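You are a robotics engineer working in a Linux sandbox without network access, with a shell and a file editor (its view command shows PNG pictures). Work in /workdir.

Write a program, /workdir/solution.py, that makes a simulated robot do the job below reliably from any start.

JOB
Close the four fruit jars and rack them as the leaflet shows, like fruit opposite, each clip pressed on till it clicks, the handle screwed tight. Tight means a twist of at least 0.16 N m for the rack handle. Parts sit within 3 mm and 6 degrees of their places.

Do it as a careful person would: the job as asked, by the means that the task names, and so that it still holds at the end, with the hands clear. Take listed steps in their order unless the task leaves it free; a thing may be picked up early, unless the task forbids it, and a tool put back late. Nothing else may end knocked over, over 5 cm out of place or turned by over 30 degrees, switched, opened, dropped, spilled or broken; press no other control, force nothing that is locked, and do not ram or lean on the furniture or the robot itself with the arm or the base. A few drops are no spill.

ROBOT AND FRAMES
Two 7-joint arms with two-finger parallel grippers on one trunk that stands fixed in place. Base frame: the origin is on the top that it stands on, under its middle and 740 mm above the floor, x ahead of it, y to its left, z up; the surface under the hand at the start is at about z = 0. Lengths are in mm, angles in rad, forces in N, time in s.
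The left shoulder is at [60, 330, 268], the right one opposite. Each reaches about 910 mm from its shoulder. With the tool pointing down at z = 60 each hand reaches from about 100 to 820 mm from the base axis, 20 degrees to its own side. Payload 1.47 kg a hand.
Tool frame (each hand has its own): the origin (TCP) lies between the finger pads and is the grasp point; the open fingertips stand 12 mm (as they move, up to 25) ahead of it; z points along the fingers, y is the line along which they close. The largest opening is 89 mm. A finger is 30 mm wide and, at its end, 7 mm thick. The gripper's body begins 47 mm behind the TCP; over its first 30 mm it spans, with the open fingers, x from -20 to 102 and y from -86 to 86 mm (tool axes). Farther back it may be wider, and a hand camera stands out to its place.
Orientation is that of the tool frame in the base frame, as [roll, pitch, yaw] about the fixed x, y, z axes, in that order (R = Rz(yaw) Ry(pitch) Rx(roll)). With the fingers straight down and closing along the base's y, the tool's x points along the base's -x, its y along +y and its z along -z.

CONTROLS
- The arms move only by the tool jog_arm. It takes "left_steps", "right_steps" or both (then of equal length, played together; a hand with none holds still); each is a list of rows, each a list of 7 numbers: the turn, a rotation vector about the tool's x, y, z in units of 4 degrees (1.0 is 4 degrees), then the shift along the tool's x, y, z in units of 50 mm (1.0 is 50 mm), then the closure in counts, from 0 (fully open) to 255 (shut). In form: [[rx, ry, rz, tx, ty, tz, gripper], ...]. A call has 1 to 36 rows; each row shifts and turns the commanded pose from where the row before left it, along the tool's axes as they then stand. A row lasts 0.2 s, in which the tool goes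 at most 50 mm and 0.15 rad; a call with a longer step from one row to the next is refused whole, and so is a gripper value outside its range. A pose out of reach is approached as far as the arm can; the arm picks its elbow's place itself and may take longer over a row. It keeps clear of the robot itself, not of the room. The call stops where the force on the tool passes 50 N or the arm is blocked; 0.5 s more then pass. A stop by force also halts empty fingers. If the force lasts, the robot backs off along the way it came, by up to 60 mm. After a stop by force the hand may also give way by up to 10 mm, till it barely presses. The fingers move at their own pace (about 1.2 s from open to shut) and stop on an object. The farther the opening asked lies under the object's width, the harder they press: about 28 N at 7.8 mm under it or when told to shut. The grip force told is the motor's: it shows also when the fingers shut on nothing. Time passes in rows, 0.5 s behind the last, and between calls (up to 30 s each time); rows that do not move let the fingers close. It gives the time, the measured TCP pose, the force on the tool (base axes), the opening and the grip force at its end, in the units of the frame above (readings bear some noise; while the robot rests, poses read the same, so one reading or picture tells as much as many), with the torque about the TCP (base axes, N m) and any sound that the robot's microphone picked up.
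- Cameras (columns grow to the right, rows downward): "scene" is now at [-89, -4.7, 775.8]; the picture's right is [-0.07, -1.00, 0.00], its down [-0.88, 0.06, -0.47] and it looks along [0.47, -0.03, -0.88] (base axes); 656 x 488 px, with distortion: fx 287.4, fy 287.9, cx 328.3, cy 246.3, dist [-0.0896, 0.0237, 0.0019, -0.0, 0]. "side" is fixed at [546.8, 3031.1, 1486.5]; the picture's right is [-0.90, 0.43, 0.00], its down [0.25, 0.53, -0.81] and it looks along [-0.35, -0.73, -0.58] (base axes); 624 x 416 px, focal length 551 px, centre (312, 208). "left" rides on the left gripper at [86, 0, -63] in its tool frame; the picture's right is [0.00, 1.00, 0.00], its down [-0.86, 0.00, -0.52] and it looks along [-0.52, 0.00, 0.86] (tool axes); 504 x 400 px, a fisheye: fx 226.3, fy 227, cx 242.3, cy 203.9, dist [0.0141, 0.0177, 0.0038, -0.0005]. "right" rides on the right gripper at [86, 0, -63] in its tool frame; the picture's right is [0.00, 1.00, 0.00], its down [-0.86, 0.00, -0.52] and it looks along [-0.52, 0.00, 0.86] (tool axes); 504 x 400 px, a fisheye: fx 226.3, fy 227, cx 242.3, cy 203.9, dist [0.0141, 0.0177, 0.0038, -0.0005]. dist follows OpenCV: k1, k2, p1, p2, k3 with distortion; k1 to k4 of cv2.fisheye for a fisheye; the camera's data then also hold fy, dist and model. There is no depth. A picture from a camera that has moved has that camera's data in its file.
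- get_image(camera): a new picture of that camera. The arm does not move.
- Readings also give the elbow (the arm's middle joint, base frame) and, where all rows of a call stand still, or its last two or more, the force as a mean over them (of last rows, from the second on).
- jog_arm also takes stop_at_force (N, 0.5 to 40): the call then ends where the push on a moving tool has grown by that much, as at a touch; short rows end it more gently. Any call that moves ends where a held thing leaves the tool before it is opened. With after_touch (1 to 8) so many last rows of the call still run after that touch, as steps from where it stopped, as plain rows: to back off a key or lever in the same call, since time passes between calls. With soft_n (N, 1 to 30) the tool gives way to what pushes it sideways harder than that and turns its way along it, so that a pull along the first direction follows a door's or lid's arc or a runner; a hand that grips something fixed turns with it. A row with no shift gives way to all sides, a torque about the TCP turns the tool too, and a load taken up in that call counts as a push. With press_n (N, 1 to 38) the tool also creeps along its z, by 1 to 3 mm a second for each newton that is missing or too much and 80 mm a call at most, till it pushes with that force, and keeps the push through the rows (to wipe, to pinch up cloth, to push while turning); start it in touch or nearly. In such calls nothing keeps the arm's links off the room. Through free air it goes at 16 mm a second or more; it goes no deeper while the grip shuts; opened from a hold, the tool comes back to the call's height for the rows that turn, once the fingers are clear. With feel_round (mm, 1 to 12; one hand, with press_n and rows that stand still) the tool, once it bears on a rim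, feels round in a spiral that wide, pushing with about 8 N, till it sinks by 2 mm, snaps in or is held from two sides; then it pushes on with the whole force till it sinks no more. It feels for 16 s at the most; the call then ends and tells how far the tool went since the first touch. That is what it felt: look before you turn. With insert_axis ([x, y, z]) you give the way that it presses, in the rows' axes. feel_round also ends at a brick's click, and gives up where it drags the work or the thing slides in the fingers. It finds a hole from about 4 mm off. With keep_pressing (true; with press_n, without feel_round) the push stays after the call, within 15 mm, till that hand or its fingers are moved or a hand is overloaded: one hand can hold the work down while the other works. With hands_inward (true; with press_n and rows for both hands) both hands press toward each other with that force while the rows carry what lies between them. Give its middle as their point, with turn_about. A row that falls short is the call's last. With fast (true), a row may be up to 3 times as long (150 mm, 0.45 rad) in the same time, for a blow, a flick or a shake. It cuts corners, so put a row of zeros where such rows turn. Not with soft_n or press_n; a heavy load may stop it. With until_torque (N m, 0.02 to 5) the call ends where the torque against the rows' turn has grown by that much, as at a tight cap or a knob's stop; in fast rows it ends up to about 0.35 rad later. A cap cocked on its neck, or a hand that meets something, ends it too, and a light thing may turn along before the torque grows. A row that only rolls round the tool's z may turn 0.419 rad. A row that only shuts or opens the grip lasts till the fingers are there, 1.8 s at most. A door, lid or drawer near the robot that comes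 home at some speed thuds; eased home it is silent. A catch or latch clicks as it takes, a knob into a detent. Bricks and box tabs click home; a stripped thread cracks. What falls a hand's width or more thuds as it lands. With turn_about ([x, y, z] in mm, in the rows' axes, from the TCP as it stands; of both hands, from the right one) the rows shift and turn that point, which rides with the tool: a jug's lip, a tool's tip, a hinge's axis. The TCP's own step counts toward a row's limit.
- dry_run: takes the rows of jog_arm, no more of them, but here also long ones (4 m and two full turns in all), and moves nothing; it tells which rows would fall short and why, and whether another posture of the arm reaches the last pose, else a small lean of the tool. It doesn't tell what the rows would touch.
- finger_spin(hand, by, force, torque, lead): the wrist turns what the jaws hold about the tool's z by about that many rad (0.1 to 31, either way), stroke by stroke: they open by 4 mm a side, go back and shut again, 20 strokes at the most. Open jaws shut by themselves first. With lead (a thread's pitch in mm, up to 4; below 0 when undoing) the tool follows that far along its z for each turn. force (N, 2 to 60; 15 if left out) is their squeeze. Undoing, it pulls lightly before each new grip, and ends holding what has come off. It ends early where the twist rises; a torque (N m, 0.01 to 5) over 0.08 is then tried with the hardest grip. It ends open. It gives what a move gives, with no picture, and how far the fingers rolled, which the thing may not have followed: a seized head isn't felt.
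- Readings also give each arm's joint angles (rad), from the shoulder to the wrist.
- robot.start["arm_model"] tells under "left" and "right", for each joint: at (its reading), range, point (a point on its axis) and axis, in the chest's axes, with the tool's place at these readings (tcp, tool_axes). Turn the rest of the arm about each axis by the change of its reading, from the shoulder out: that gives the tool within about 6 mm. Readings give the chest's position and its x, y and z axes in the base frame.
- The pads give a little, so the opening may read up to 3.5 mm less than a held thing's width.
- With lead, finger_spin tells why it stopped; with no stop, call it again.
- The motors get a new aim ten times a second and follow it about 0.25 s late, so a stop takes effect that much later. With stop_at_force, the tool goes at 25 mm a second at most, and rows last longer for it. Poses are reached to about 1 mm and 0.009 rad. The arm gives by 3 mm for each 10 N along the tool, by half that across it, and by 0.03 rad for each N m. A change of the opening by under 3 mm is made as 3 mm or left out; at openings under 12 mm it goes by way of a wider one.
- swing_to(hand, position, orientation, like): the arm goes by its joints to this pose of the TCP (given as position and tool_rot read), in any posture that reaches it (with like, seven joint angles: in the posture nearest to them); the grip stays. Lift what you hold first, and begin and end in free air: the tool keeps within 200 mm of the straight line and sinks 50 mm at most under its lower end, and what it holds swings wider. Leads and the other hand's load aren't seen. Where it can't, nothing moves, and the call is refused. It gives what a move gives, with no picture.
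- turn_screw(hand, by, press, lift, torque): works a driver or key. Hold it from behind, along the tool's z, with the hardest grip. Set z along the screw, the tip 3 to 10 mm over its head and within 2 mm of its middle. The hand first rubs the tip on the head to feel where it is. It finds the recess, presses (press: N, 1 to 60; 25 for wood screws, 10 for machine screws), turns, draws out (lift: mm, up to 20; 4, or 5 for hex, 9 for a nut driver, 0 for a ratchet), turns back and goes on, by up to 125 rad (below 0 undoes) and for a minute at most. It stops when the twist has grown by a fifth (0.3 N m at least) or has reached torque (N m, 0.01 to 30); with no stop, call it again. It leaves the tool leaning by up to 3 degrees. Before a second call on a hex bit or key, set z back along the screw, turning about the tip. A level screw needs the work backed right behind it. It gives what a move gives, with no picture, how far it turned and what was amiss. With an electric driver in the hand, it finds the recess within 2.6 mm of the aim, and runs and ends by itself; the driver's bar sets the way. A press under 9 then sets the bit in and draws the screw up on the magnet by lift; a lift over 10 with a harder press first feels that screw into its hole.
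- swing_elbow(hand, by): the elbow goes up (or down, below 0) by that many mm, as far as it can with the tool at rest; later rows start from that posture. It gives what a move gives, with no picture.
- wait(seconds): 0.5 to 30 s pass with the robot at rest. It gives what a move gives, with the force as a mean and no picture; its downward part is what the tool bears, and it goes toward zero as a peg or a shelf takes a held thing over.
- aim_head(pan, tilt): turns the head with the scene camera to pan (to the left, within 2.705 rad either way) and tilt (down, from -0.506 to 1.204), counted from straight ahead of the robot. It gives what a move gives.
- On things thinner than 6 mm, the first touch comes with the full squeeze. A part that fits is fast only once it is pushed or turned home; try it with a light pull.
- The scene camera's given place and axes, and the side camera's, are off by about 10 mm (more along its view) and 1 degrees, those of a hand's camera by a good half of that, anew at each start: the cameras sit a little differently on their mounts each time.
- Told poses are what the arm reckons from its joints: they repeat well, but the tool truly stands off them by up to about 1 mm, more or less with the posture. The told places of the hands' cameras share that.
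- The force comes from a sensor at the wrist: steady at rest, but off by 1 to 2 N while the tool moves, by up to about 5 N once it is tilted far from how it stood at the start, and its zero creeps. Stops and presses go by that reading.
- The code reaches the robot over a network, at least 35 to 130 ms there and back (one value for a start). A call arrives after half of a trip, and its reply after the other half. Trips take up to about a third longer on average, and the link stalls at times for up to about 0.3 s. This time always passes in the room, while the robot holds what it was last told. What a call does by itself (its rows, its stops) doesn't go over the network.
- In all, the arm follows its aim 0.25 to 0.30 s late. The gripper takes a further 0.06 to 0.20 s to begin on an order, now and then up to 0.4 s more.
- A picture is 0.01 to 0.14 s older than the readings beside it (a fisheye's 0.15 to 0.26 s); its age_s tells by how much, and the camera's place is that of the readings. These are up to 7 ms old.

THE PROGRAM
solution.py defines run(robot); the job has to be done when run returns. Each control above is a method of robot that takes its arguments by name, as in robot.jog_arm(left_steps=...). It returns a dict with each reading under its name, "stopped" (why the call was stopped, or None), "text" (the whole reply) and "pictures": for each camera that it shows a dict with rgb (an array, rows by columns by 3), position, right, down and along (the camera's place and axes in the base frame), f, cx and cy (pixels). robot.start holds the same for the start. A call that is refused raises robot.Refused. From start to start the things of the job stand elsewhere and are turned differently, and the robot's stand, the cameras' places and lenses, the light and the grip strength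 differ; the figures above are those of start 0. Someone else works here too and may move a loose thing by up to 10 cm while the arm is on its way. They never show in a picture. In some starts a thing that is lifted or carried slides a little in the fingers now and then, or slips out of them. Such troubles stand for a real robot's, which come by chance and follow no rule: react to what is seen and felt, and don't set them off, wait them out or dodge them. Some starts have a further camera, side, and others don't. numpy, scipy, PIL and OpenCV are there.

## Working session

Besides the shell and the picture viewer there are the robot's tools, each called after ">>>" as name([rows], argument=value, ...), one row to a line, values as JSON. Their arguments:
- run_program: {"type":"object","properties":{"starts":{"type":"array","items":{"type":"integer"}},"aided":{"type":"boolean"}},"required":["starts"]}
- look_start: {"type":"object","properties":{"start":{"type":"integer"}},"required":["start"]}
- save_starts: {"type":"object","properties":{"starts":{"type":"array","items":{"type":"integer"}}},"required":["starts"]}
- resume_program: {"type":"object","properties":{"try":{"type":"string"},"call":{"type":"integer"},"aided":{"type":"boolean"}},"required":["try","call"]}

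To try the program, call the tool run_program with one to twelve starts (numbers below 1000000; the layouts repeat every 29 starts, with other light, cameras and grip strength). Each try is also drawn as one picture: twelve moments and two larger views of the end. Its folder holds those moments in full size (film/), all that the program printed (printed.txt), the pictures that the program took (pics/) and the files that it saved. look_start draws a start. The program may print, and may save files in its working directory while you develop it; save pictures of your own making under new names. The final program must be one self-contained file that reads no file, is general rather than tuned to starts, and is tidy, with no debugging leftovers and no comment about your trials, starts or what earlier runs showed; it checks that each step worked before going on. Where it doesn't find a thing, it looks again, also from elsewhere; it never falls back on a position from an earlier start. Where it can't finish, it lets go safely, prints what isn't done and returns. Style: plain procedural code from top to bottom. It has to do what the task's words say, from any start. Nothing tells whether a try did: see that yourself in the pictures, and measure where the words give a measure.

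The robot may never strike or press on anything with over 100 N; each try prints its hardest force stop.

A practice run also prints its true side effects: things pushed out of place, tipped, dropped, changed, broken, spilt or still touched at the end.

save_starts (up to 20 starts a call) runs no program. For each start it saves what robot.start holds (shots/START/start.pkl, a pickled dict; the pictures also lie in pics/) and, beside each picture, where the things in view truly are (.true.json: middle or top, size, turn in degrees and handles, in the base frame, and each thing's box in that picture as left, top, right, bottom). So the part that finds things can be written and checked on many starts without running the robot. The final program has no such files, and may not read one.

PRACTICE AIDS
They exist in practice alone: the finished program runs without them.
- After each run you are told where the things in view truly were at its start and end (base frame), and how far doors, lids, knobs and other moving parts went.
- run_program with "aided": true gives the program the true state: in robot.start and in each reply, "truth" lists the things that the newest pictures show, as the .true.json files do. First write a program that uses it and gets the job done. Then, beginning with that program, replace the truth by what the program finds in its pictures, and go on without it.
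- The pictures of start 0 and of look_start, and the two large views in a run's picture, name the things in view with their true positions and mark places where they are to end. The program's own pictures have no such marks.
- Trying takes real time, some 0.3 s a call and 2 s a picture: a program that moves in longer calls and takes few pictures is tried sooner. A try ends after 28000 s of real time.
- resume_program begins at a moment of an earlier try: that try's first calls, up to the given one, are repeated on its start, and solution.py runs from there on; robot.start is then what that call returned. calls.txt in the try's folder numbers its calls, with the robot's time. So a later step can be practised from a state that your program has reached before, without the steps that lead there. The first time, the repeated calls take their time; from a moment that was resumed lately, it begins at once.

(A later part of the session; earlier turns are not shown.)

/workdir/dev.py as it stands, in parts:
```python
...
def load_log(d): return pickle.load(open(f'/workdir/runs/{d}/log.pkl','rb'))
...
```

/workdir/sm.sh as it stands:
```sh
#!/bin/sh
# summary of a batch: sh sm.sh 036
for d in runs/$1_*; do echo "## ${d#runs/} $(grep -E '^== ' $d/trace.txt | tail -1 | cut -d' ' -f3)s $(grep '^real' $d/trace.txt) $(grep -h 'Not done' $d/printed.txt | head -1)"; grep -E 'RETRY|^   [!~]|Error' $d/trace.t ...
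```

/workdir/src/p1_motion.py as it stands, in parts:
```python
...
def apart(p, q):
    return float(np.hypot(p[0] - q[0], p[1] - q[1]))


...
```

>>> run_program(starts=[30,31,32,33,34,36,37,39,42,44,46,57], aided=true)

```text
start 30: the program ran to its end; ended at 365 s after 258 calls; force stops 0; side effects: none; picture: runs/036_start30/film.png
truly, at the start (base frame, mm): preserving rack middle [361.0, -37.0, 15.0], turned -82.0 degrees; cherry jar middle [240.0, 125.0, 35.0], turned -94.0 degrees; rubber ring middle [175.0, -244.0, 18.0], turned -80.0 degrees; glass lid middle [176.0, 347.0, 7.0], turned -111.0 degrees; yellow plum jar middle [327.0, 132.0, 35.0], turned -77.0 degrees; rubber ring middle [190.0, -332.0, 18.0], turned -80.0 degrees; glass lid middle [351.0, 324.0, 7.0], turned -176.0 degrees; cherry jar middle [164.0, 231.0, 35.0], turned -59.0 degrees; rubber ring middle [264.0, -228.0, 18.0], turned -80.0 degrees; glass lid middle [422.0, 137.0, 7.0], turned -83.0 degrees; yellow plum jar middle [347.0, 243.0, 35.0], turned -78.0 degrees; rubber ring middle [279.0, -317.0, 18.0], turned -80.0 degrees; glass lid middle [444.0, 235.0, 7.0], turned -116.0 degrees; spring clip middle [138.0, -42.0, 8.0], turned 104.0 degrees; spring clip middle [529.0, -387.0, 8.0], turned -21.0 degrees; spring clip middle [431.0, -261.0, 8.0], turned -166.0 degrees
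truly, at the end (base frame, mm): preserving rack middle [361.0, -37.0, 15.0], turned -82.0 degrees; cherry jar middle [324.0, -86.0, 43.0], turned 164.0 degrees; rubber ring middle [175.0, -244.0, 18.0], turned -80.0 degrees; glass lid middle [176.0, 347.0, 7.0], turned -111.0 degrees; yellow plum jar middle [410.0, -74.0, 43.0], turned 20.0 degrees; rubber ring middle [190.0, -332.0, 18.0], turned -80.0 degrees; glass lid middle [351.0, 324.0, 7.0], turned -176.0 degrees; cherry jar middle [399.0, 13.0, 43.0], turned -41.0 degrees; rubber ring middle [271.0, 244.0, 2.0], turned -142.0 degrees; glass lid middle [422.0, 137.0, 7.0], turned -83.0 degrees; yellow plum jar middle [312.0, 1.0, 43.0], turned -144.0 degrees; rubber ring middle [279.0, -317.0, 18.0], turned -80.0 degrees; glass lid middle [444.0, 235.0, 7.0], turned -116.0 degrees; spring clip middle [138.0, -42.0, 8.0], turned 104.0 degrees; spring clip middle [529.0, -387.0, 8.0], turned -21.0 degrees; spring clip middle [431.0, -261.0, 8.0], turned -166.0 degrees
Starting a step over: the ring sits askew in the fingers.
Starting a step over: the ring sits askew in the fingers.
Starting a step over: the ring sits askew in the fingers.
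Starting a step over: the ring sits askew in the fingers.
Starting a step over: the ring sits askew in the fingers.
Starting a step over: the ring sits askew in the fingers.
Starting a step over: the ring sits askew in the fingers.
Starting a step over: the ring sits askew in the fingers.
Starting a step over: the ring sits askew in the fingers.
Starting a step over: the ring sits askew in the fingers.
Starting a step over: the ring sits askew in the fingers.
Starting a step over: the ring sits askew in the fingers.
Starting a step over: the ring sits askew in the fingers.
Starting a step over: the ring sits askew in the fingers.
Starting a step over: the ring sits askew in the fingers.
Starting a step over: the ring sits askew in the fingers.
Starting a step over: the ring sits askew in the fingers.
Starting a step over: the ring sits askew in the fingers.
Starting a step over: the ring has slipped out of the fingers.
Not done: 4 of the rings not in place.
Not done: 4 of the lids not in place.
Not done: 4 of the clips not in place.
Not done: the handle not screwed tight.

start 31: the program ran to its end; ended at 587 s after 417 calls; force stops 0; side effects: none; picture: runs/036_start31/film.png
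truly, at the start (base frame, mm): preserving rack middle [389.0, -290.0, 15.0], turned -90.0 degrees; cherry jar middle [155.0, 44.0, 35.0], turned 98.0 degrees; rubber ring middle [270.0, -475.0, 18.0], turned -92.0 degrees; glass lid middle [260.0, 124.0, 7.0], turned 128.0 degrees; yellow plum jar middle [469.0, -99.0, 35.0], turned -155.0 degrees; rubber ring middle [268.0, -565.0, 18.0], turned -92.0 degrees; glass lid middle [235.0, -90.0, 7.0], turned -126.0 degrees; cherry jar middle [381.0, -30.0, 35.0], turned 178.0 degrees; rubber ring middle [360.0, -477.0, 18.0], turned -92.0 degrees; glass lid middle [194.0, -265.0, 7.0], turned 65.0 degrees; yellow plum jar middle [457.0, 119.0, 35.0], turned -24.0 degrees; rubber ring middle [358.0, -567.0, 18.0], turned -92.0 degrees; glass lid middle [482.0, -4.0, 7.0], turned -47.0 degrees; spring clip middle [511.0, -377.0, 8.0], turned -101.0 degrees; spring clip middle [206.0, -369.0, 8.0], turned -151.0 degrees; spring clip middle [460.0, -506.0, 8.0], turned 93.0 degrees
truly, at the end (base frame, mm): preserving rack middle [389.0, -290.0, 15.0], turned -90.0 degrees; cherry jar middle [433.0, -245.0, 43.0], turned 23.0 degrees; rubber ring middle [388.0, -284.0, 17.0], turned -73.0 degrees; glass lid middle [260.0, 124.0, 7.0], turned 128.0 degrees; yellow plum jar middle [433.0, -333.0, 43.0], turned 154.0 degrees; rubber ring middle [345.0, -333.0, 70.0], turned -61.0 degrees; glass lid middle [235.0, -90.0, 7.0], turned -126.0 degrees; cherry jar middle [346.0, -333.0, 43.0], turned 66.0 degrees; rubber ring middle [434.0, -245.0, 70.0], turned -66.0 degrees; glass lid middle [194.0, -265.0, 7.0], turned 65.0 degrees; yellow plum jar middle [345.0, -245.0, 43.0], turned -36.0 degrees; rubber ring middle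 [344.0, -245.0, 70.0], turned -47.0 degrees; glass lid middle [482.0, -4.0, 7.0], turned -47.0 degrees; spring clip middle [511.0, -377.0, 8.0], turned -101.0 degrees; spring clip middle [206.0, -369.0, 8.0], turned -151.0 degrees; spring clip middle [460.0, -506.0, 8.0], turned 93.0 degrees
Starting a step over: the ring has slipped out of the fingers.
Starting a step over: the ring doesn't sit right.
Starting a step over: the fingers landed on the ring.
Starting a step over: no hand can take the ring.
Starting a step over: no hand can take the ring.
Starting a step over: no hand can take the ring.
Starting a step over: no hand can take the ring.
Starting a step over: no hand can take the ring.
Starting a step over: no hand can take the ring.
Starting a step over: no hand can take the ring.
Starting a step over: no hand can take the ring.
Starting a step over: no hand can take the ring.
Not done: 1 of the rings not in place.
Not done: 4 of the lids not in place.
Not done: 4 of the clips not in place.
Not done: the handle not screwed tight.

start 32: the program ran to its end; ended at 2713 s after 1920 calls; force stops 1, the hardest at 52 N; side effects: none; picture: runs/036_start32/film.png
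truly, at the start (base frame, mm): preserving rack middle [291.0, -286.0, 15.0], turned 94.0 degrees; cherry jar middle [352.0, -127.0, 35.0], turned -178.0 degrees; rubber ring middle [309.0, -480.0, 18.0], turned -90.0 degrees; glass lid middle [150.0, 57.0, 7.0], turned 82.0 degrees; yellow plum jar middle [488.0, -219.0, 35.0], turned -175.0 degrees; rubber ring middle [309.0, -570.0, 18.0], turned -90.0 degrees; glass lid middle [250.0, 58.0, 7.0], turned -103.0 degrees; cherry jar middle [184.0, -83.0, 35.0], turned 58.0 degrees; rubber ring middle [399.0, -480.0, 18.0], turned -90.0 degrees; glass lid middle [444.0, 72.0, 7.0], turned 111.0 degrees; yellow plum jar middle [336.0, -20.0, 35.0], turned -85.0 degrees; rubber ring middle [399.0, -570.0, 18.0], turned -90.0 degrees; glass lid middle [446.0, -44.0, 7.0], turned -157.0 degrees; spring clip middle [471.0, -338.0, 8.0], turned -29.0 degrees; spring clip middle [135.0, -456.0, 8.0], turned 93.0 degrees; spring clip middle [497.0, -548.0, 8.0], turned -160.0 degrees
truly, at the end (base frame, mm): preserving rack middle [291.0, -286.0, 15.0], turned 94.0 degrees; cherry jar middle [250.0, -331.0, 43.0], turned 135.0 degrees; rubber ring middle [245.0, -243.0, 70.0], turned -37.0 degrees; glass lid middle [249.0, -331.0, 78.0], turned -123.0 degrees; yellow plum jar middle [338.0, -327.0, 43.0], turned -28.0 degrees; rubber ring middle [337.0, -291.0, 50.0], turned 180.0 degrees; glass lid middle [244.0, -244.0, 78.0], turned 53.0 degrees; cherry jar middle [332.0, -239.0, 43.0], turned 10.0 degrees; rubber ring middle [332.0, -239.0, 70.0], turned -136.0 degrees; glass lid middle [332.0, -240.0, 78.0], turned 86.0 degrees; yellow plum jar middle [245.0, -244.0, 43.0], turned -113.0 degrees; rubber ring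 middle [249.0, -331.0, 70.0], turned -34.0 degrees; glass lid middle [342.0, -278.0, 37.0], turned 34.0 degrees; spring clip middle [332.0, -239.0, 79.0], turned 93.0 degrees; spring clip middle [227.0, -88.0, 21.0], turned -138.0 degrees; spring clip middle [245.0, -244.0, 79.0], turned 93.0 degrees
Starting a step over: the cherry has slipped out of the fingers.
Starting a step over: the plum isn't between the fingers.
Starting a step over: the ring has slipped out of the fingers.
Starting a step over: the lid won't go down into its place.
Starting a step over: the clip has slipped out of the fingers.
Starting a step over: the clip has slipped out of the fingers.
Starting a step over: the clip has slipped out of the fingers.
Starting a step over: the clip isn't where it was.
Starting a step over: the clip isn't between the fingers.
Starting a step over: no clip is to be seen.
Starting a step over: no clip is to be seen.
Starting a step over: no clip is to be seen.
Starting a step over: no clip is to be seen.
Starting a step over: no clip is to be seen.
Starting a step over: no clip is to be seen.
Starting a step over: no clip is to be seen.
Not done: 1 of the clips not in place.
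Not done: the handle not screwed tight.

start 33: the program ran to its end; ended at 721 s after 492 calls; force stops 0; side effects: none; picture: runs/036_start33/film.png
truly, at the start (base frame, mm): preserving rack middle [354.0, -206.0, 15.0], turned -85.0 degrees; cherry jar middle [167.0, 21.0, 35.0], turned 145.0 degrees; rubber ring middle [238.0, -382.0, 18.0], turned -92.0 degrees; glass lid middle [388.0, 66.0, 7.0], turned -10.0 degrees; yellow plum jar middle [292.0, -24.0, 35.0], turned -78.0 degrees; rubber ring middle [235.0, -472.0, 18.0], turned -92.0 degrees; glass lid middle [278.0, 198.0, 7.0], turned 47.0 degrees; cherry jar middle [151.0, -209.0, 35.0], turned 90.0 degrees; rubber ring middle [328.0, -385.0, 18.0], turned -92.0 degrees; glass lid middle [443.0, -27.0, 7.0], turned -89.0 degrees; yellow plum jar middle [138.0, 237.0, 35.0], turned 42.0 degrees; rubber ring middle [325.0, -475.0, 18.0], turned -92.0 degrees; glass lid middle [371.0, 177.0, 7.0], turned -92.0 degrees; spring clip middle [174.0, -284.0, 8.0], turned 175.0 degrees; spring clip middle [448.0, -405.0, 21.0], turned 11.0 degrees; spring clip middle [459.0, -471.0, 8.0], turned -99.0 degrees
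truly, at the end (base frame, mm): preserving rack middle [354.0, -206.0, 15.0], turned -85.0 degrees; cherry jar middle [394.0, -160.0, 43.0], turned 100.0 degrees; rubber ring middle [395.0, -159.0, 70.0], turned -81.0 degrees; glass lid middle [388.0, 66.0, 7.0], turned -10.0 degrees; yellow plum jar middle [401.0, -247.0, 43.0], turned -122.0 degrees; rubber ring middle [308.0, -166.0, 70.0], turned -18.0 degrees; glass lid middle [278.0, 198.0, 7.0], turned 47.0 degrees; cherry jar middle [315.0, -255.0, 43.0], turned 107.0 degrees; rubber ring middle [357.0, -202.0, 17.0], turned 152.0 degrees; glass lid middle [443.0, -27.0, 7.0], turned -89.0 degrees; yellow plum jar middle [307.0, -167.0, 43.0], turned 158.0 degrees; rubber ring middle [315.0, -254.0, 70.0], turned -61.0 degrees; glass lid middle [371.0, 177.0, 7.0], turned -92.0 degrees; spring clip middle [174.0, -284.0, 8.0], turned 175.0 degrees; spring clip middle [448.0, -405.0, 21.0], turned 11.0 degrees; spring clip middle [459.0, -471.0, 8.0], turned -99.0 degrees
Starting a step over: the rack's holes don't show.
Starting a step over: the cherry has slipped out of the fingers.
Starting a step over: the ring has slipped out of the fingers.
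Starting a step over: no hand can take the ring.
Starting a step over: no hand can take the ring.
Starting a step over: no hand can take the ring.
Starting a step over: no hand can take the ring.
Starting a step over: no hand can take the ring.
Starting a step over: no hand can take the ring.
Starting a step over: no hand can take the ring.
Starting a step over: no hand can take the ring.
Starting a step over: no hand can take the ring.
Not done: 1 of the rings not in place.
Not done: 4 of the lids not in place.
Not done: 4 of the clips not in place.
Not done: the handle not screwed tight.

start 34: the program ran to its end; ended at 1582 s after 1118 calls; force stops 0; side effects: none; picture: runs/036_start34/film.png
truly, at the start (base frame, mm): preserving rack middle [419.0, -270.0, 15.0], turned -81.0 degrees; cherry jar middle [187.0, -86.0, 35.0], turned 178.0 degrees; rubber ring middle [309.0, -480.0, 18.0], turned -90.0 degrees; glass lid middle [197.0, 75.0, 7.0], turned 14.0 degrees; yellow plum jar middle [211.0, -424.0, 35.0], turned -60.0 degrees; rubber ring middle [309.0, -570.0, 18.0], turned -90.0 degrees; glass lid middle [313.0, 72.0, 7.0], turned -1.0 degrees; cherry jar middle [317.0, -16.0, 35.0], turned -88.0 degrees; rubber ring middle [399.0, -480.0, 18.0], turned -90.0 degrees; glass lid middle [276.0, -98.0, 7.0], turned -178.0 degrees; yellow plum jar middle [409.0, 97.0, 35.0], turned -140.0 degrees; rubber ring middle [399.0, -570.0, 18.0], turned -90.0 degrees; glass lid middle [430.0, -101.0, 7.0], turned -143.0 degrees; spring clip middle [125.0, -529.0, 8.0], turned 79.0 degrees; spring clip middle [243.0, -701.0, 8.0], turned 171.0 degrees; spring clip middle [610.0, -570.0, 8.0], turned -23.0 degrees
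truly, at the end (base frame, mm): preserving rack middle [420.0, -270.0, 15.0], turned -81.0 degrees; cherry jar middle [385.0, -321.0, 43.0], turned 55.0 degrees; rubber ring middle [370.0, -232.0, 70.0], turned -51.0 degrees; glass lid middle [457.0, -221.0, 78.0], turned -46.0 degrees; yellow plum jar middle [471.0, -307.0, 43.0], turned -4.0 degrees; rubber ring middle [385.0, -321.0, 70.0], turned -50.0 degrees; glass lid middle [370.0, -232.0, 78.0], turned -45.0 degrees; cherry jar middle [457.0, -221.0, 43.0], turned -128.0 degrees; rubber ring middle [457.0, -221.0, 70.0], turned -52.0 degrees; glass lid middle [385.0, -322.0, 78.0], turned 142.0 degrees; yellow plum jar middle [370.0, -233.0, 43.0], turned -122.0 degrees; rubber ring middle [471.0, -307.0, 70.0], turned -58.0 degrees; glass lid middle [470.0, -306.0, 78.0], turned -126.0 degrees; spring clip middle [457.0, -221.0, 79.0], turned 101.0 degrees; spring clip middle [471.0, -307.0, 79.0], turned -81.0 degrees; spring clip middle [370.0, -233.0, 79.0], turned 99.0 degrees
Starting a step over: the cherry finds nothing to rest on.
Starting a step over: the lid won't go down into its place.
Starting a step over: the clip sits askew in the fingers.
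Starting a step over: the clip has slipped out of the fingers.

start 36: the program ran to its end; ended at 1774 s after 1178 calls; force stops 0; side effects: none; picture: runs/036_start36/film.png
truly, at the start (base frame, mm): preserving rack middle [185.0, -46.0, 15.0], turned 10.0 degrees; cherry jar middle [184.0, 233.0, 35.0], turned -120.0 degrees; rubber ring middle [259.0, -230.0, 18.0], turned -90.0 degrees; glass lid middle [314.0, 138.0, 7.0], turned 176.0 degrees; yellow plum jar middle [311.0, 248.0, 35.0], turned 44.0 degrees; rubber ring middle [259.0, -320.0, 18.0], turned -90.0 degrees; glass lid middle [519.0, 203.0, 7.0], turned -178.0 degrees; cherry jar middle [351.0, 14.0, 35.0], turned 171.0 degrees; rubber ring middle [349.0, -230.0, 18.0], turned -90.0 degrees; glass lid middle [417.0, 106.0, 7.0], turned -165.0 degrees; yellow plum jar middle [216.0, 355.0, 35.0], turned -14.0 degrees; rubber ring middle [349.0, -320.0, 18.0], turned -90.0 degrees; glass lid middle [407.0, 209.0, 7.0], turned -112.0 degrees; spring clip middle [302.0, -434.0, 8.0], turned -150.0 degrees; spring clip middle [564.0, -362.0, 8.0], turned -90.0 degrees; spring clip middle [414.0, -448.0, 8.0], turned 55.0 degrees
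truly, at the end (base frame, mm): preserving rack middle [185.0, -46.0, 15.0], turned 10.0 degrees; cherry jar middle [220.0, 4.0, 43.0], turned -101.0 degrees; rubber ring middle [259.0, -230.0, 18.0], turned -90.0 degrees; glass lid middle [314.0, 138.0, 7.0], turned 176.0 degrees; yellow plum jar middle [311.0, 248.0, 35.0], turned 44.0 degrees; rubber ring middle [259.0, -320.0, 18.0], turned -90.0 degrees; glass lid middle [519.0, 203.0, 7.0], turned -178.0 degrees; cherry jar middle [351.0, 14.0, 35.0], turned 171.0 degrees; rubber ring middle [349.0, -230.0, 18.0], turned -90.0 degrees; glass lid middle [417.0, 106.0, 7.0], turned -165.0 degrees; yellow plum jar middle [179.0, 181.0, 35.0], turned -18.0 degrees; rubber ring middle [349.0, -320.0, 18.0], turned -90.0 degrees; glass lid middle [407.0, 209.0, 7.0], turned -112.0 degrees; spring clip middle [302.0, -434.0, 8.0], turned -150.0 degrees; spring clip middle [564.0, -362.0, 8.0], turned -90.0 degrees; spring clip middle [414.0, -448.0, 8.0], turned 55.0 degrees
Starting a step over: the plum can't be brought to its place.
Starting a step over: the plum can't be brought to its place.
Starting a step over: the plum can't be brought to its place.
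Starting a step over: the plum can't be brought to its place.
Starting a step over: the plum can't be brought to its place.
Starting a step over: the plum can't be brought to its place.
Starting a step over: the plum can't be brought to its place.
Starting a step over: the plum can't be brought to its place.
Starting a step over: the plum can't be brought to its place.
Not done: 3 of the jars not in place.
Not done: 4 of the rings not in place.
Not done: 4 of the lids not in place.
Not done: 4 of the clips not in place.
Not done: the handle not screwed tight.

start 37: the program ran to its end; ended at 405 s after 278 calls; force stops 0; side effects: none; picture: runs/036_start37/film.png
truly, at the start (base frame, mm): preserving rack middle [300.0, -46.0, 15.0], turned 10.0 degrees; cherry jar middle [111.0, 67.0, 35.0], turned 52.0 degrees; rubber ring middle [226.0, -267.0, 18.0], turned -84.0 degrees; glass lid middle [421.0, 195.0, 7.0], turned -88.0 degrees; yellow plum jar middle [296.0, 167.0, 35.0], turned -68.0 degrees; rubber ring middle [236.0, -356.0, 18.0], turned -84.0 degrees; glass lid middle [256.0, 334.0, 7.0], turned -163.0 degrees; cherry jar middle [63.0, 217.0, 35.0], turned -77.0 degrees; rubber ring middle [316.0, -258.0, 18.0], turned -84.0 degrees; glass lid middle [391.0, 111.0, 7.0], turned -90.0 degrees; yellow plum jar middle [345.0, 303.0, 35.0], turned 3.0 degrees; rubber ring middle [325.0, -347.0, 18.0], turned -84.0 degrees; glass lid middle [431.0, 326.0, 7.0], turned 41.0 degrees; spring clip middle [461.0, 71.0, 8.0], turned -93.0 degrees; spring clip middle [462.0, -142.0, 8.0], turned -93.0 degrees; spring clip middle [489.0, -319.0, 8.0], turned 138.0 degrees
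truly, at the end (base frame, mm): preserving rack middle [300.0, -46.0, 15.0], turned 10.0 degrees; cherry jar middle [335.0, 6.0, 43.0], turned 72.0 degrees; rubber ring middle [226.0, -267.0, 18.0], turned -84.0 degrees; glass lid middle [421.0, 195.0, 7.0], turned -88.0 degrees; yellow plum jar middle [296.0, 167.0, 35.0], turned -68.0 degrees; rubber ring middle [236.0, -356.0, 18.0], turned -84.0 degrees; glass lid middle [256.0, 334.0, 7.0], turned -163.0 degrees; cherry jar middle [63.0, 217.0, 35.0], turned -77.0 degrees; rubber ring middle [316.0, -258.0, 18.0], turned -84.0 degrees; glass lid middle [391.0, 111.0, 7.0], turned -90.0 degrees; yellow plum jar middle [248.0, -9.0, 43.0], turned -38.0 degrees; rubber ring middle [325.0, -347.0, 18.0], turned -84.0 degrees; glass lid middle [431.0, 326.0, 7.0], turned 41.0 degrees; spring clip middle [461.0, 71.0, 8.0], turned -93.0 degrees; spring clip middle [462.0, -142.0, 8.0], turned -93.0 degrees; spring clip middle [489.0, -319.0, 8.0], turned 138.0 degrees
Starting a step over: stopped (right hand): the arm was blocked (forearm on something outside); the commanded pose is now the measured one.
Starting a step over: the arm would fall short.
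Starting a step over: the cherry isn't where it was.
Starting a step over: the cherry isn't where it was.
Starting a step over: the arm would fall short.
Starting a step over: the arm would fall short.
Starting a step over: no hand can take the cherry.
Starting a step over: the arm would fall short.
Starting a step over: no hand can take the cherry.
Starting a step over: the cherry isn't where it was.
Starting a step over: no hand can take the cherry.
Not done: 2 of the jars not in place.
Not done: 4 of the rings not in place.
Not done: 4 of the lids not in place.
Not done: 4 of the clips not in place.
Not done: the handle not screwed tight.

start 39: the program ran to its end; ended at 1497 s after 1069 calls; force stops 0; side effects: none; picture: runs/036_start39/film.png
truly, at the start (base frame, mm): preserving rack middle [389.0, -290.0, 15.0], turned -90.0 degrees; cherry jar middle [215.0, -314.0, 35.0], turned 105.0 degrees; rubber ring middle [309.0, -480.0, 18.0], turned -90.0 degrees; glass lid middle [355.0, 93.0, 7.0], turned 93.0 degrees; yellow plum jar middle [403.0, -117.0, 35.0], turned -88.0 degrees; rubber ring middle [309.0, -570.0, 18.0], turned -90.0 degrees; glass lid middle [465.0, 98.0, 7.0], turned -139.0 degrees; cherry jar middle [314.0, -115.0, 35.0], turned 152.0 degrees; rubber ring middle [399.0, -480.0, 18.0], turned -90.0 degrees; glass lid middle [483.0, -105.0, 7.0], turned 95.0 degrees; yellow plum jar middle [393.0, -22.0, 35.0], turned -172.0 degrees; rubber ring middle [399.0, -570.0, 18.0], turned -90.0 degrees; glass lid middle [164.0, -200.0, 7.0], turned -1.0 degrees; spring clip middle [588.0, -583.0, 8.0], turned -29.0 degrees; spring clip middle [188.0, -418.0, 8.0], turned -49.0 degrees; spring clip middle [511.0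, -287.0, 8.0], turned -90.0 degrees
truly, at the end (base frame, mm): preserving rack middle [389.0, -290.0, 15.0], turned -90.0 degrees; cherry jar middle [346.0, -334.0, 43.0], turned -165.0 degrees; rubber ring middle [347.0, -246.0, 70.0], turned -58.0 degrees; glass lid middle [345.0, -246.0, 78.0], turned 43.0 degrees; yellow plum jar middle [432.0, -334.0, 43.0], turned 22.0 degrees; rubber ring middle [346.0, -334.0, 70.0], turned -18.0 degrees; glass lid middle [436.0, -245.0, 78.0], turned -170.0 degrees; cherry jar middle [435.0, -245.0, 43.0], turned 42.0 degrees; rubber ring middle [436.0, -245.0, 70.0], turned -61.0 degrees; glass lid middle [346.0, -334.0, 78.0], turned 86.0 degrees; yellow plum jar middle [346.0, -246.0, 43.0], turned -123.0 degrees; rubber ring middle [433.0, -334.0, 70.0], turned -66.0 degrees; glass lid middle [431.0, -334.0, 78.0], turned 10.0 degrees; spring clip middle [346.0, -334.0, 79.0], turned -90.0 degrees; spring clip middle [435.0, -245.0, 79.0], turned -90.0 degrees; spring clip middle [432.0, -334.0, 79.0], turned 90.0 degrees
Starting a step over: the cherry isn't between the fingers.
Starting a step over: the cherry isn't between the fingers.
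Starting a step over: no hand can take the clip.
Starting a step over: no hand can take the clip.

start 42: the program ran to its end; ended at 1313 s after 856 calls; force stops 0; side effects: none; picture: runs/036_start42/film.png
truly, at the start (base frame, mm): preserving rack middle [355.0, -59.0, 15.0], turned -87.0 degrees; cherry jar middle [156.0, 63.0, 35.0], turned -114.0 degrees; rubber ring middle [259.0, -230.0, 18.0], turned -90.0 degrees; glass lid middle [268.0, 252.0, 7.0], turned -33.0 degrees; yellow plum jar middle [171.0, -69.0, 35.0], turned -115.0 degrees; rubber ring middle [259.0, -320.0, 18.0], turned -90.0 degrees; glass lid middle [152.0, 220.0, 7.0], turned -81.0 degrees; cherry jar middle [259.0, 144.0, 35.0], turned 70.0 degrees; rubber ring middle [349.0, -230.0, 18.0], turned -90.0 degrees; glass lid middle [373.0, 132.0, 7.0], turned -102.0 degrees; yellow plum jar middle [355.0, 227.0, 35.0], turned -88.0 degrees; rubber ring middle [349.0, -320.0, 18.0], turned -90.0 degrees; glass lid middle [439.0, 224.0, 7.0], turned -104.0 degrees; spring clip middle [445.0, -195.0, 21.0], turned 0.0 degrees; spring clip middle [331.0, -435.0, 8.0], turned -143.0 degrees; spring clip middle [471.0, -288.0, 8.0], turned -1.0 degrees
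truly, at the end (base frame, mm): preserving rack middle [355.0, -59.0, 15.0], turned -87.0 degrees; cherry jar middle [315.0, -106.0, 43.0], turned 140.0 degrees; rubber ring middle [308.0, -18.0, 70.0], turned -77.0 degrees; glass lid middle [396.0, -11.0, 78.0], turned -59.0 degrees; yellow plum jar middle [402.0, -101.0, 43.0], turned -61.0 degrees; rubber ring middle [401.0, -101.0, 70.0], turned -77.0 degrees; glass lid middle [315.0, -106.0, 78.0], turned -128.0 degrees; cherry jar middle [397.0, -12.0, 43.0], turned 43.0 degrees; rubber ring middle [397.0, -12.0, 70.0], turned -79.0 degrees; glass lid middle [401.0, -101.0, 78.0], turned -109.0 degrees; yellow plum jar middle [309.0, -18.0, 43.0], turned -74.0 degrees; rubber ring middle [315.0, -106.0, 70.0], turned -71.0 degrees; glass lid middle [308.0, -19.0, 78.0], turned -152.0 degrees; spring clip middle [397.0, -12.0, 79.0], turned 93.0 degrees; spring clip middle [402.0, -101.0, 79.0], turned -86.0 degrees; spring clip middle [309.0, -18.0, 79.0], turned 94.0 degrees
Starting a step over: the plum isn't between the fingers.

start 44: the program ran to its end; ended at 3080 s after 2148 calls; force stops 0; side effects: none; picture: runs/036_start44/film.png
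truly, at the start (base frame, mm): preserving rack middle [341.0, -201.0, 15.0], turned -86.0 degrees; cherry jar middle [298.0, -44.0, 35.0], turned -76.0 degrees; rubber ring middle [216.0, -385.0, 18.0], turned -83.0 degrees; glass lid middle [306.0, 165.0, 7.0], turned 61.0 degrees; yellow plum jar middle [402.0, 165.0, 35.0], turned 144.0 degrees; rubber ring middle [227.0, -474.0, 18.0], turned -83.0 degrees; glass lid middle [207.0, 219.0, 7.0], turned 96.0 degrees; cherry jar middle [186.0, 58.0, 35.0], turned -64.0 degrees; rubber ring middle [305.0, -374.0, 18.0], turned -83.0 degrees; glass lid middle [425.0, -20.0, 7.0], turned -55.0 degrees; yellow plum jar middle [135.0, -229.0, 35.0], turned 147.0 degrees; rubber ring middle [316.0, -463.0, 18.0], turned -83.0 degrees; glass lid middle [289.0, 56.0, 7.0], turned -160.0 degrees; spring clip middle [541.0, -449.0, 8.0], turned -93.0 degrees; spring clip middle [391.0, -602.0, 8.0], turned -14.0 degrees; spring clip middle [496.0, -556.0, 8.0], turned -53.0 degrees
truly, at the end (base frame, mm): preserving rack middle [341.0, -201.0, 15.0], turned -86.0 degrees; cherry jar middle [300.0, -248.0, 43.0], turned -81.0 degrees; rubber ring middle [295.0, -160.0, 70.0], turned -67.0 degrees; glass lid middle [294.0, -161.0, 78.0], turned 75.0 degrees; yellow plum jar middle [295.0, -160.0, 43.0], turned 179.0 degrees; rubber ring middle [389.0, -243.0, 70.0], turned -28.0 degrees; glass lid middle [381.0, -155.0, 78.0], turned 68.0 degrees; cherry jar middle [382.0, -155.0, 43.0], turned -110.0 degrees; rubber ring middle [381.0, -155.0, 70.0], turned -46.0 degrees; glass lid middle [388.0, -243.0, 78.0], turned -42.0 degrees; yellow plum jar middle [389.0, -243.0, 43.0], turned -178.0 degrees; rubber ring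 middle [299.0, -248.0, 70.0], turned -44.0 degrees; glass lid middle [299.0, -248.0, 78.0], turned 153.0 degrees; spring clip middle [295.0, -160.0, 79.0], turned 94.0 degrees; spring clip middle [389.0, -243.0, 79.0], turned 94.0 degrees; spring clip middle [300.0, -248.0, 79.0], turned 94.0 degrees
Starting a step over: no handle is to be seen.
Starting a step over: no handle is to be seen.
Starting a step over: no handle is to be seen.
Starting a step over: no handle is to be seen.
Starting a step over: no handle is to be seen.
Starting a step over: no handle is to be seen.
Starting a step over: no handle is to be seen.
Starting a step over: no handle is to be seen.
Starting a step over: no handle is to be seen.
Not done: the handle not screwed tight.

start 46: the program ran to its end; ended at 1216 s after 849 calls; force stops 0; side effects: none; picture: runs/036_start46/film.png
truly, at the start (base frame, mm): preserving rack middle [331.0, -48.0, 15.0], turned -87.0 degrees; cherry jar middle [302.0, 215.0, 35.0], turned 15.0 degrees; rubber ring middle [210.0, -270.0, 18.0], turned -80.0 degrees; glass lid middle [175.0, 342.0, 7.0], turned -16.0 degrees; yellow plum jar middle [516.0, 218.0, 35.0], turned -13.0 degrees; rubber ring middle [225.0, -358.0, 18.0], turned -80.0 degrees; glass lid middle [291.0, 113.0, 7.0], turned -157.0 degrees; cherry jar middle [144.0, -36.0, 35.0], turned -85.0 degrees; rubber ring middle [299.0, -255.0, 18.0], turned -80.0 degrees; glass lid middle [156.0, 86.0, 7.0], turned -44.0 degrees; yellow plum jar middle [201.0, 232.0, 35.0], turned -172.0 degrees; rubber ring middle [314.0, -343.0, 18.0], turned -80.0 degrees; glass lid middle [421.0, 222.0, 7.0], turned -165.0 degrees; spring clip middle [443.0, -177.0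, 21.0], turned -4.0 degrees; spring clip middle [416.0, -248.0, 21.0], turned -21.0 degrees; spring clip middle [439.0, -399.0, 8.0], turned -6.0 degrees
truly, at the end (base frame, mm): preserving rack middle [331.0, -48.0, 15.0], turned -87.0 degrees; cherry jar middle [373.0, -2.0, 43.0], turned -36.0 degrees; rubber ring middle [284.0, -7.0, 70.0], turned -67.0 degrees; glass lid middle [373.0, -2.0, 78.0], turned -64.0 degrees; yellow plum jar middle [378.0, -90.0, 43.0], turned -61.0 degrees; rubber ring middle [379.0, -90.0, 70.0], turned -50.0 degrees; glass lid middle [290.0, -96.0, 78.0], turned -164.0 degrees; cherry jar middle [290.0, -96.0, 43.0], turned -32.0 degrees; rubber ring middle [373.0, -2.0, 70.0], turned -46.0 degrees; glass lid middle [378.0, -90.0, 78.0], turned 8.0 degrees; yellow plum jar middle [285.0, -7.0, 43.0], turned -120.0 degrees; rubber ring middle [289.0, -96.0, 70.0], turned -67.0 degrees; glass lid middle [285.0, -6.0, 78.0], turned 144.0 degrees; spring clip middle [373.0, -2.0, 79.0], turned 93.0 degrees; spring clip middle [285.0, -7.0, 79.0], turned -87.0 degrees; spring clip middle [378.0, -90.0, 79.0], turned 93.0 degrees

start 57: the program ran to its end; ended at 1495 s after 1042 calls; force stops 0; side effects: none; picture: runs/036_start57/film.png
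truly, at the start (base frame, mm): preserving rack middle [368.0, -31.0, 15.0], turned -95.0 degrees; cherry jar middle [179.0, -12.0, 35.0], turned -153.0 degrees; rubber ring middle [174.0, -243.0, 18.0], turned -75.0 degrees; glass lid middle [176.0, 337.0, 7.0], turned 156.0 degrees; yellow plum jar middle [284.0, 266.0, 35.0], turned 118.0 degrees; rubber ring middle [198.0, -330.0, 18.0], turned -75.0 degrees; glass lid middle [387.0, 325.0, 7.0], turned 171.0 degrees; cherry jar middle [125.0, 80.0, 35.0], turned 10.0 degrees; rubber ring middle [261.0, -219.0, 18.0], turned -75.0 degrees; glass lid middle [325.0, 142.0, 7.0], turned 20.0 degrees; yellow plum jar middle [22.0, 160.0, 35.0], turned 69.0 degrees; rubber ring middle [285.0, -306.0, 18.0], turned -75.0 degrees; glass lid middle [453.0, 201.0, 7.0], turned -100.0 degrees; spring clip middle [531.0, -421.0, 8.0], turned -147.0 degrees; spring clip middle [552.0, -325.0, 8.0], turned 176.0 degrees; spring clip middle [424.0, -274.0, 8.0], turned -129.0 degrees
truly, at the end (base frame, mm): preserving rack middle [369.0, -31.0, 15.0], turned -95.0 degrees; cherry jar middle [322.0, -69.0, 43.0], turned -89.0 degrees; rubber ring middle [330.0, 16.0, 70.0], turned -48.0 degrees; glass lid middle [418.0, 9.0, 78.0], turned 123.0 degrees; yellow plum jar middle [329.0, 16.0, 43.0], turned 162.0 degrees; rubber ring middle [411.0, -78.0, 70.0], turned -20.0 degrees; glass lid middle [329.0, 16.0, 78.0], turned 156.0 degrees; cherry jar middle [418.0, 9.0, 43.0], turned -64.0 degrees; rubber ring middle [418.0, 9.0, 70.0], turned -48.0 degrees; glass lid middle [411.0, -78.0, 78.0], turned 25.0 degrees; yellow plum jar middle [410.0, -78.0, 43.0], turned 36.0 degrees; rubber ring middle [321.0, -70.0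, 70.0], turned -68.0 degrees; glass lid middle [321.0, -69.0, 78.0], turned -136.0 degrees; spring clip middle [410.0, -78.0, 79.0], turned -95.0 degrees; spring clip middle [329.0, 16.0, 79.0], turned 85.0 degrees; spring clip middle [418.0, 9.0, 79.0], turned -95.0 degrees
Starting a step over: the lid won't go down into its place.
```

```bash
cd /workdir
cp -r src src_036; cat t23.py | head -30; python3 ev.py 036_start31 036_start32 036_start33 036_start34 036_start57 2>&1 | cut -c1-150 | head -70
```

```text
exec(open('dev.py').read())
for d in sys.argv[1:]:
    L=load_log(d); C=L['calls']; lifts=0
    for i,c in enumerate(C):
        if c['load'] and not C[i-1]['load']: lifts+=1; t0=C[i-1]['reading'].get('time'); 
        if c['tag'].endswith('recover') or 'recover' in c['tag']:
            if 'recover' not in C[i-1]['tag'] and C[i-1]['load'] and not c['load']:
                h=c['hand']; k=C[i-1]['load']['kind']; P=np.array(c['reading'].get(h+'_position',C[i-1]['reading'].get(h+'_position')))
                t=nearest(c['truth'],k,P) if c['truth'] and k in NAMES else {}
                print(d,'lift',lifts,k,C[i-1]['tag'].split('/')[-3:],P,{a:b for a,b in t.items() if a in('centre','tilt_deg','tilt','turn_deg')})
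    print(d,'lifts',lifts)
# 036_start31
  167s arch_for/survey_clips/look_at/travel MOVED spring clip [ 460 -506    8]->[ 511 -618    8] yaw 55.0 tilt 90 tcp [ 270 -638  202]
  233s dd_jar/bring_to_rack/carry_to/travel cherry slid [ 1.  0. -3.] tilt 0 w 56.4 z 150
  401s recover/grip MOVED rubber ring [ 433 -246  163]->[ 388 -284   17] yaw -32.0 tilt 166 tcp [ 456 -244  186]
# 036_start32
  185s recover MOVED cherry jar [184 -83  35]->[ 190 -115   35] yaw -4.0 tilt 0 tcp [183 -82 140]
  222s dd_jar/bring_to_rack/carry_to/travel cherry slid [ 0. -1. -6.] tilt 1 w 56.4 z 150
  266s traced/add_jar/pick/aim_at/travel MOVED yellow plum jar [336 -20  35]->[332  21  35] yaw -1.0 tilt 0 tcp [346   0 138]
  267s traced/add_jar/pick MOVED yellow plum jar [332  21  35]->[327  77  35] yaw -1.0 tilt 0 tcp [346   8 138]
  662s dd_top/bring_to_rack/carry_to/travel lid slid [-1. -0.  1.] tilt 30 w 57.1 z 198
  664s dd_top/bring_to_rack/carry_to/travel lid slid [-0. -1. -0.] tilt 51 w 57.1 z 285
  666s dd_top/bring_to_rack/carry_to/travel lid slid [ 1.  0. -0.] tilt 61 w 57.1 z 298
  667s dd_top/bring_to_rack/carry_to/travel lid slid [-0.  0. -0.] tilt 79 w 57.1 z 341
  668s dd_top/bring_to_rack/carry_to/travel lid slid [-0. -0. -0.] tilt 72 w 57.1 z 324
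  670s dd_top/bring_to_rack/carry_to/travel lid slid [ 0. -0. -0.] tilt 54 w 57.1 z 262
  671s dd_top/bring_to_rack/carry_to/travel lid slid [ 1.  0. -0.] tilt 29 w 57.1 z 198
  673s dd_top/bring_to_rack/carry_to/travel lid slid [-1.  1.  0.] tilt 0 w 57.1 z 179
  718s dd_top/bring_to_rack/carry_to/travel lid slid [ 0. -1. -1.] tilt 31 w 56.9 z 202
  720s dd_top/bring_to_rack/carry_to/travel lid slid [ 1.  0. -0.] tilt 53 w 56.9 z 287
# 036_start33
  407s recover MOVED cherry jar [ 151 -208   35]->[ 156 -209   35] yaw 1.0 tilt 0 tcp [ 175 -207  138]
  536s traced/add_top/pick/grip MOVED rubber ring [ 235 -472   18]->[ 234 -467   18] yaw 0.0 tilt 0 tcp [ 237 -360   37]
  536s traced/add_top/pick/grip MOVED rubber ring [ 325 -475   18]->[ 324 -470   18] yaw 0.0 tilt 0 tcp [ 237 -360   37]
  552s traced/add_top/let_go/grip MOVED rubber ring [ 394 -159   83]->[ 395 -159   69] yaw -3.0 tilt 0 tcp [ 388 -136  102]
  598s recover MOVED rubber ring [ 307 -169  163]->[ 357 -202   17] yaw 208.0 tilt 166 tcp [ 325 -155  187]
# 036_start34
  93s aced/survey/calibrate/look_at/travel MOVED spring clip [ 610 -570    8]->[ 496 -677    8] yaw 8.0 tilt 90 tcp [ 457 -225  111]
  139s arch_for/survey_clips/look_at/travel MOVED spring clip [ 610 -570    8]->[ 496 -677    8] yaw 8.0 tilt 90 tcp [ 448 -451  148]
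  205s traced/add_jar/pick MOVED spring clip [ 610 -570    8]->[ 496 -677    8] yaw 8.0 tilt 90 tcp [409  97 141]
  290s recover/set_down/touch_down/settle cherry slid [ 1. -1. -3.] tilt 0 w 56.8 z 86
  315s dd_jar/bring_to_rack/carry_to/travel cherry slid [-0. -1. -6.] tilt 1 w 56.4 z 150
  326s r/seat_load/take_up_slide/touch_down cherry slid [ 0.  0. -3.] tilt 1 w 56.8 z 88
  687s dd_top/bring_to_rack/carry_to/travel lid slid [ 2.  2. -3.] tilt 0 w 57.2 z 179
  774s traced/add_top/seat_load/touch_down MOVED rubber ring [ 470 -305   69]->[ 470 -305   75] yaw -1.0 tilt 1 tcp [ 468 -306  105]
  783s ed/add_top/seat_load/touch_down/feel MOVED rubber ring [ 471 -307   75]->[ 471 -307   69] yaw 1.0 tilt 0 tcp [ 470 -308   99]
  783s traced/add_top/seat_load/touch_down MOVED rubber ring [ 471 -307   69]->[ 471 -307   75] yaw 0.0 tilt 3 tcp [ 470 -308  105]
  789s traced/add_top/seat_load/touch_down MOVED rubber ring [ 472 -308   70]->[ 472 -308   76] yaw -2.0 tilt 3 tcp [ 471 -309  106]
  794s ed/add_top/seat_load/touch_down/feel MOVED rubber ring [ 473 -307   75]->[ 472 -307   70] yaw 0.0 tilt 0 tcp [ 473 -308  101]
  1184s add_clip/<genexpr>/touch_down/settle clip slid [-63.  71.  31.] tilt 0 w 14.8 z 156
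  1189s d/add_clip/<genexpr>/touch_down/feel clip slid [-0. -0. 41.] tilt 0 w 14.8 z 114
# 036_start57
  1132s d/add_clip/<genexpr>/touch_down/feel clip slid [ 1.  1. 41.] tilt 0 w 14.8 z 115
```

```bash
cd /workdir && cat > t46.py <<'E'
exec(open('dev.py').read())
# every loss of a load: timing and place
for d in sys.argv[1:]:
    L=load_log(d); C=L['calls']; n=0
    for i,c in enumerate(C):
        if c['load'] and not C[i-1]['load']: n+=1; i0=i
        if C[i-1]['load'] and not c['load'] and ('recover' in c['tag'] and 'let_go' not in c['tag'] or 'search_near' in c['tag']):
            h=C[i-1]['hand']; k=C[i-1]['load']['kind']
            print(d,'lift',n,k,'t0',C[i0-1]['reading'].get('time'),' '.join(f"{x['tag'].split('/')[-1]}@{x['reading'].get('time')}:w{x['reading'].get(h+'_grip_width')}z{x['reading'].get(h+'_position',[0,0,0])[2]:.0f}" for x in C[i0:i+1][-6:]),'rack',round(apart(C[i]['reading'][h+'_position'],L['world']['rack']['at'])))
    print(d,'lifts',n)
E
python3 t46.py $(ls runs | grep -E '^03[126]_') 2>&1 | awk '/lifts/{printf "%s:%s ",$1,$3; next}{print ""; print}' | cut -c1-260 | grep -v '^$'
```

```text
031_start0:24 031_start1:23 
031_start2 lift 1 cherry t0 152.5 take_view@None:wNonez0 glide@154.8:w56.7z141 grip@158.6:w88.8z154 rack 285
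031_start2:3 
031_start3 lift 5 plum t0 278.8 take_view@None:wNonez0 glide@282.0:w0.0z142 rack 199
031_start3 lift 14 plum t0 545.6 take_view@None:wNonez0 glide@548.7:w0.0z141 rack 199
031_start3:50 031_start4:7 
031_start6 lift 17 clip t0 758.8 take_view@None:wNonez0 glide@762.2:w0.0z99 rack 207
031_start6:19 032_start1:0 032_start10:16 032_start13:11 032_start15:22 032_start17:42 032_start2:12 032_start28:6 032_start3:18 032_start4:2 032_start6:24 032_start7:11 032_start9:22 
036_start30 lift 5 ring t0 314.2 travel@336.9:w4.7z110 travel@338.1:w4.7z110 travel@339.1:w4.7z110 travel@340.3:w4.7z110 travel@341.3:w4.7z110 grip@344.6:w88.7z101 rack 215
036_start30:5 
036_start31 lift 5 ring t0 392.3 glide@394.5:w10.3z127 travel@396.6:w10.3z162 travel@398.0:w10.3z187 take_view@None:wNonez0 grip@400.6:w88.8z186 rack 80
036_start31:8 036_start32:22 
036_start33 lift 6 ring t0 584.4 travel@588.9:w10.3z155 travel@590.4:w10.3z187 take_view@None:wNonez0 glide@591.6:w10.3z186 glide@592.4:w10.3z186 glide@597.7:w0.0z187 rack 58
036_start33:8 
036_start34 lift 22 clip t0 1213.9 travel@1222.0:w64.4z192 travel@1223.5:w64.4z231 travel@1225.9:w64.4z272 travel@1227.6:w64.4z175 travel@1229.0:w57.6z107 grip@1232.0:w88.7z107 rack 211
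036_start34:26 036_start36:55 036_start37:2 036_start39:24 036_start42:23 036_start44:22 036_start46:22 036_start57:24 
```

```bash
cd /workdir && grep -nE "RETRY|pick |touch_down|see_rack|search_near|^   !|lies_on" runs/036_start32/trace.txt | awk -F: '{print $2 $3 $4 $5}' | grep -B3 -A3 -E "slipped|won't" | cut -c1-175 | head -70
```

```text
165 v32 plan_pick (cherry True (right {size 56.8 opening 76 cost 2.14} tilt 0)) [0.5s]
184 pick TROUBLE the cherry has slipped out of the fingers
184 RETRY the cherry has slipped out of the fingers
204 v36 search_near ([183.6 -82.8 84.8] [{cherry [351.9 -126.5 0.0] s0.61} {cherry [189.9 -115.5 0.0] s0.72}]) [1.1s]
204 v36 plan_pick (cherry True (right {size 56.8 opening 76 cost 2.5} tilt 0)) [0.5s]
220 v37 pick ({cherry size 56.8 opening 76 [0.2 0.3 56.8]} 56.9) [0.1s]
--
531 v63 touch_down ([250.3 -332.4 77.0] high 0.58) [0.0s]
535 v64 lies_on_jar (ring True [-1.0 -0.1 0.0]) [0.0s]
535 v64 plan_pick (ring True (right {size 10.4 opening 22 cost 1.82} tilt 0)) [0.4s]
551 pick TROUBLE the ring has slipped out of the fingers
551 RETRY the ring has slipped out of the fingers
572 v68 search_near ([307.8 -570.6 59.8] [{ring [307.4 -570.0 15.4] s0.7}]) [1.2s]
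572 v68 plan_pick (ring True (right {size 10.4 opening 22 cost 1.65} tilt 0)) [0.4s]
590 v69 pick ({ring size 10.4 opening 22 [0.0 -23.2 24.5]} 10.8) [0.2s]
--
874 v82 touch_down ([338.4 -329.9 71.0] high 8.1) [0.0s]
879 v82 touch_down ([339.9 -329.5 71.0] high 6.1) [0.0s]
885 v82 touch_down ([341.0 -328.4 71.0] high 7.0) [0.0s]
885 RETRY the lid won't go down into its place
897 v82 touch_down ([340.0 -100.0 0.0] high 3.9) [0.0s]
930 v83 lies_on_jar (lid np.False_ [-2.8 0.5 0.0]) [0.0s]
930 v83 plan_pick (lid True (right {size 56.8 opening 76 cost 1.46} tilt 0)) [0.5s]
--
1029 v89 touch_down ([332.4 -239.0 59.4] high 0.96) [0.0s]
   ! 1035.6 traced/add_clip/press_home/shift/glide snap 
1040 v89 plan_pick (clip True (right {size 64.4 opening 78 cost 4.24} tilt 30)) [0.5s]
1055 pick TROUBLE the clip has slipped out of the fingers
1055 RETRY the clip has slipped out of the fingers
1076 v93 search_near ([154.6 -453.8 80.9] [{clip [495.1 -541.4 0.0] yaw 22.2 False s0.56} {clip [645.6 -690.3 0.0] yaw 255.29 False s0.56} {clip [104.4 -450.9 0.0] yaw 268.01 
1076 v93 plan_pick (clip True None) [0.2s]
1076 v93 plan_pick (clip False (right {size 13.5 opening 26 cost 5.88} tilt 30)) [0.6s]
1100 v94 pick ({clip size 13.5 opening 26 [-0.1 34.1 25.9]} 14.9) [0.1s]
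1119 v94 touch_down ([259.6 -112.2 8.0] high -0.3) [0.1s]
1122 v94 plan_pick (clip True (right {size 64.4 opening 78 cost 2.56} tilt 30)) [0.5s]
1139 pick TROUBLE the clip has slipped out of the fingers
1139 RETRY the clip has slipped out of the fingers
1156 v98 search_near ([222.6 -89.5 80.9] [{clip [495.1 -541.4 0.0] yaw 22.2 False s0.56} {clip [645.6 -690.3 0.0] yaw 255.29 False s0.56}]) [6.0s]
1156 v98 plan_pick (clip True (right {size 64.4 opening 78 cost 3.42} tilt 30)) [0.5s]
1181 v99 pick ({clip size 64.4 opening 78 [-11.7 -0.1 28.9]} 64.8) [0.2s]
--
1317 v103 pick ({clip size 64.4 opening 78 [-12.3 0.6 28.2]} 64.8) [0.2s]
1333 v103 touch_down ([360.0 -100.0 0.0] high 0.76) [0.0s]
1337 v103 plan_pick (clip True (right {size 14.8 opening 28 cost 3.74} tilt 0)) [0.1s]
1355 pick TROUBLE the clip has slipped out of the fingers
1355 RETRY the clip has slipped out of the fingers
1371 v107 search_near ([360.7 -99.2 80.5] [{clip [359.6 -65.9 0.0] yaw 28.99 False s0.56}]) [5.9s]
1371 v107 plan_pick (clip True (right {size 64.4 opening 78 cost 2.28} tilt 30)) [0.5s]
1394 v108 pick ({clip size 64.4 opening 78 [-12.2 -0.7 27.2]} 64.3) [0.2s]
```

```bash
cd /workdir && grep -n -iE "left the tool|thud" runs/03[16]_*/calls.txt runs/029*/calls.txt | cut -c1-230 | head -20; sed -n 200,204p runs/036_start31/calls.txt | cut -c1-250
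```

```text
200 282.5 s jog_arm
201 283.3 s jog_arm
202 286.2 s jog_arm
203 287.1 s jog_arm
204 287.9 s jog_arm
```

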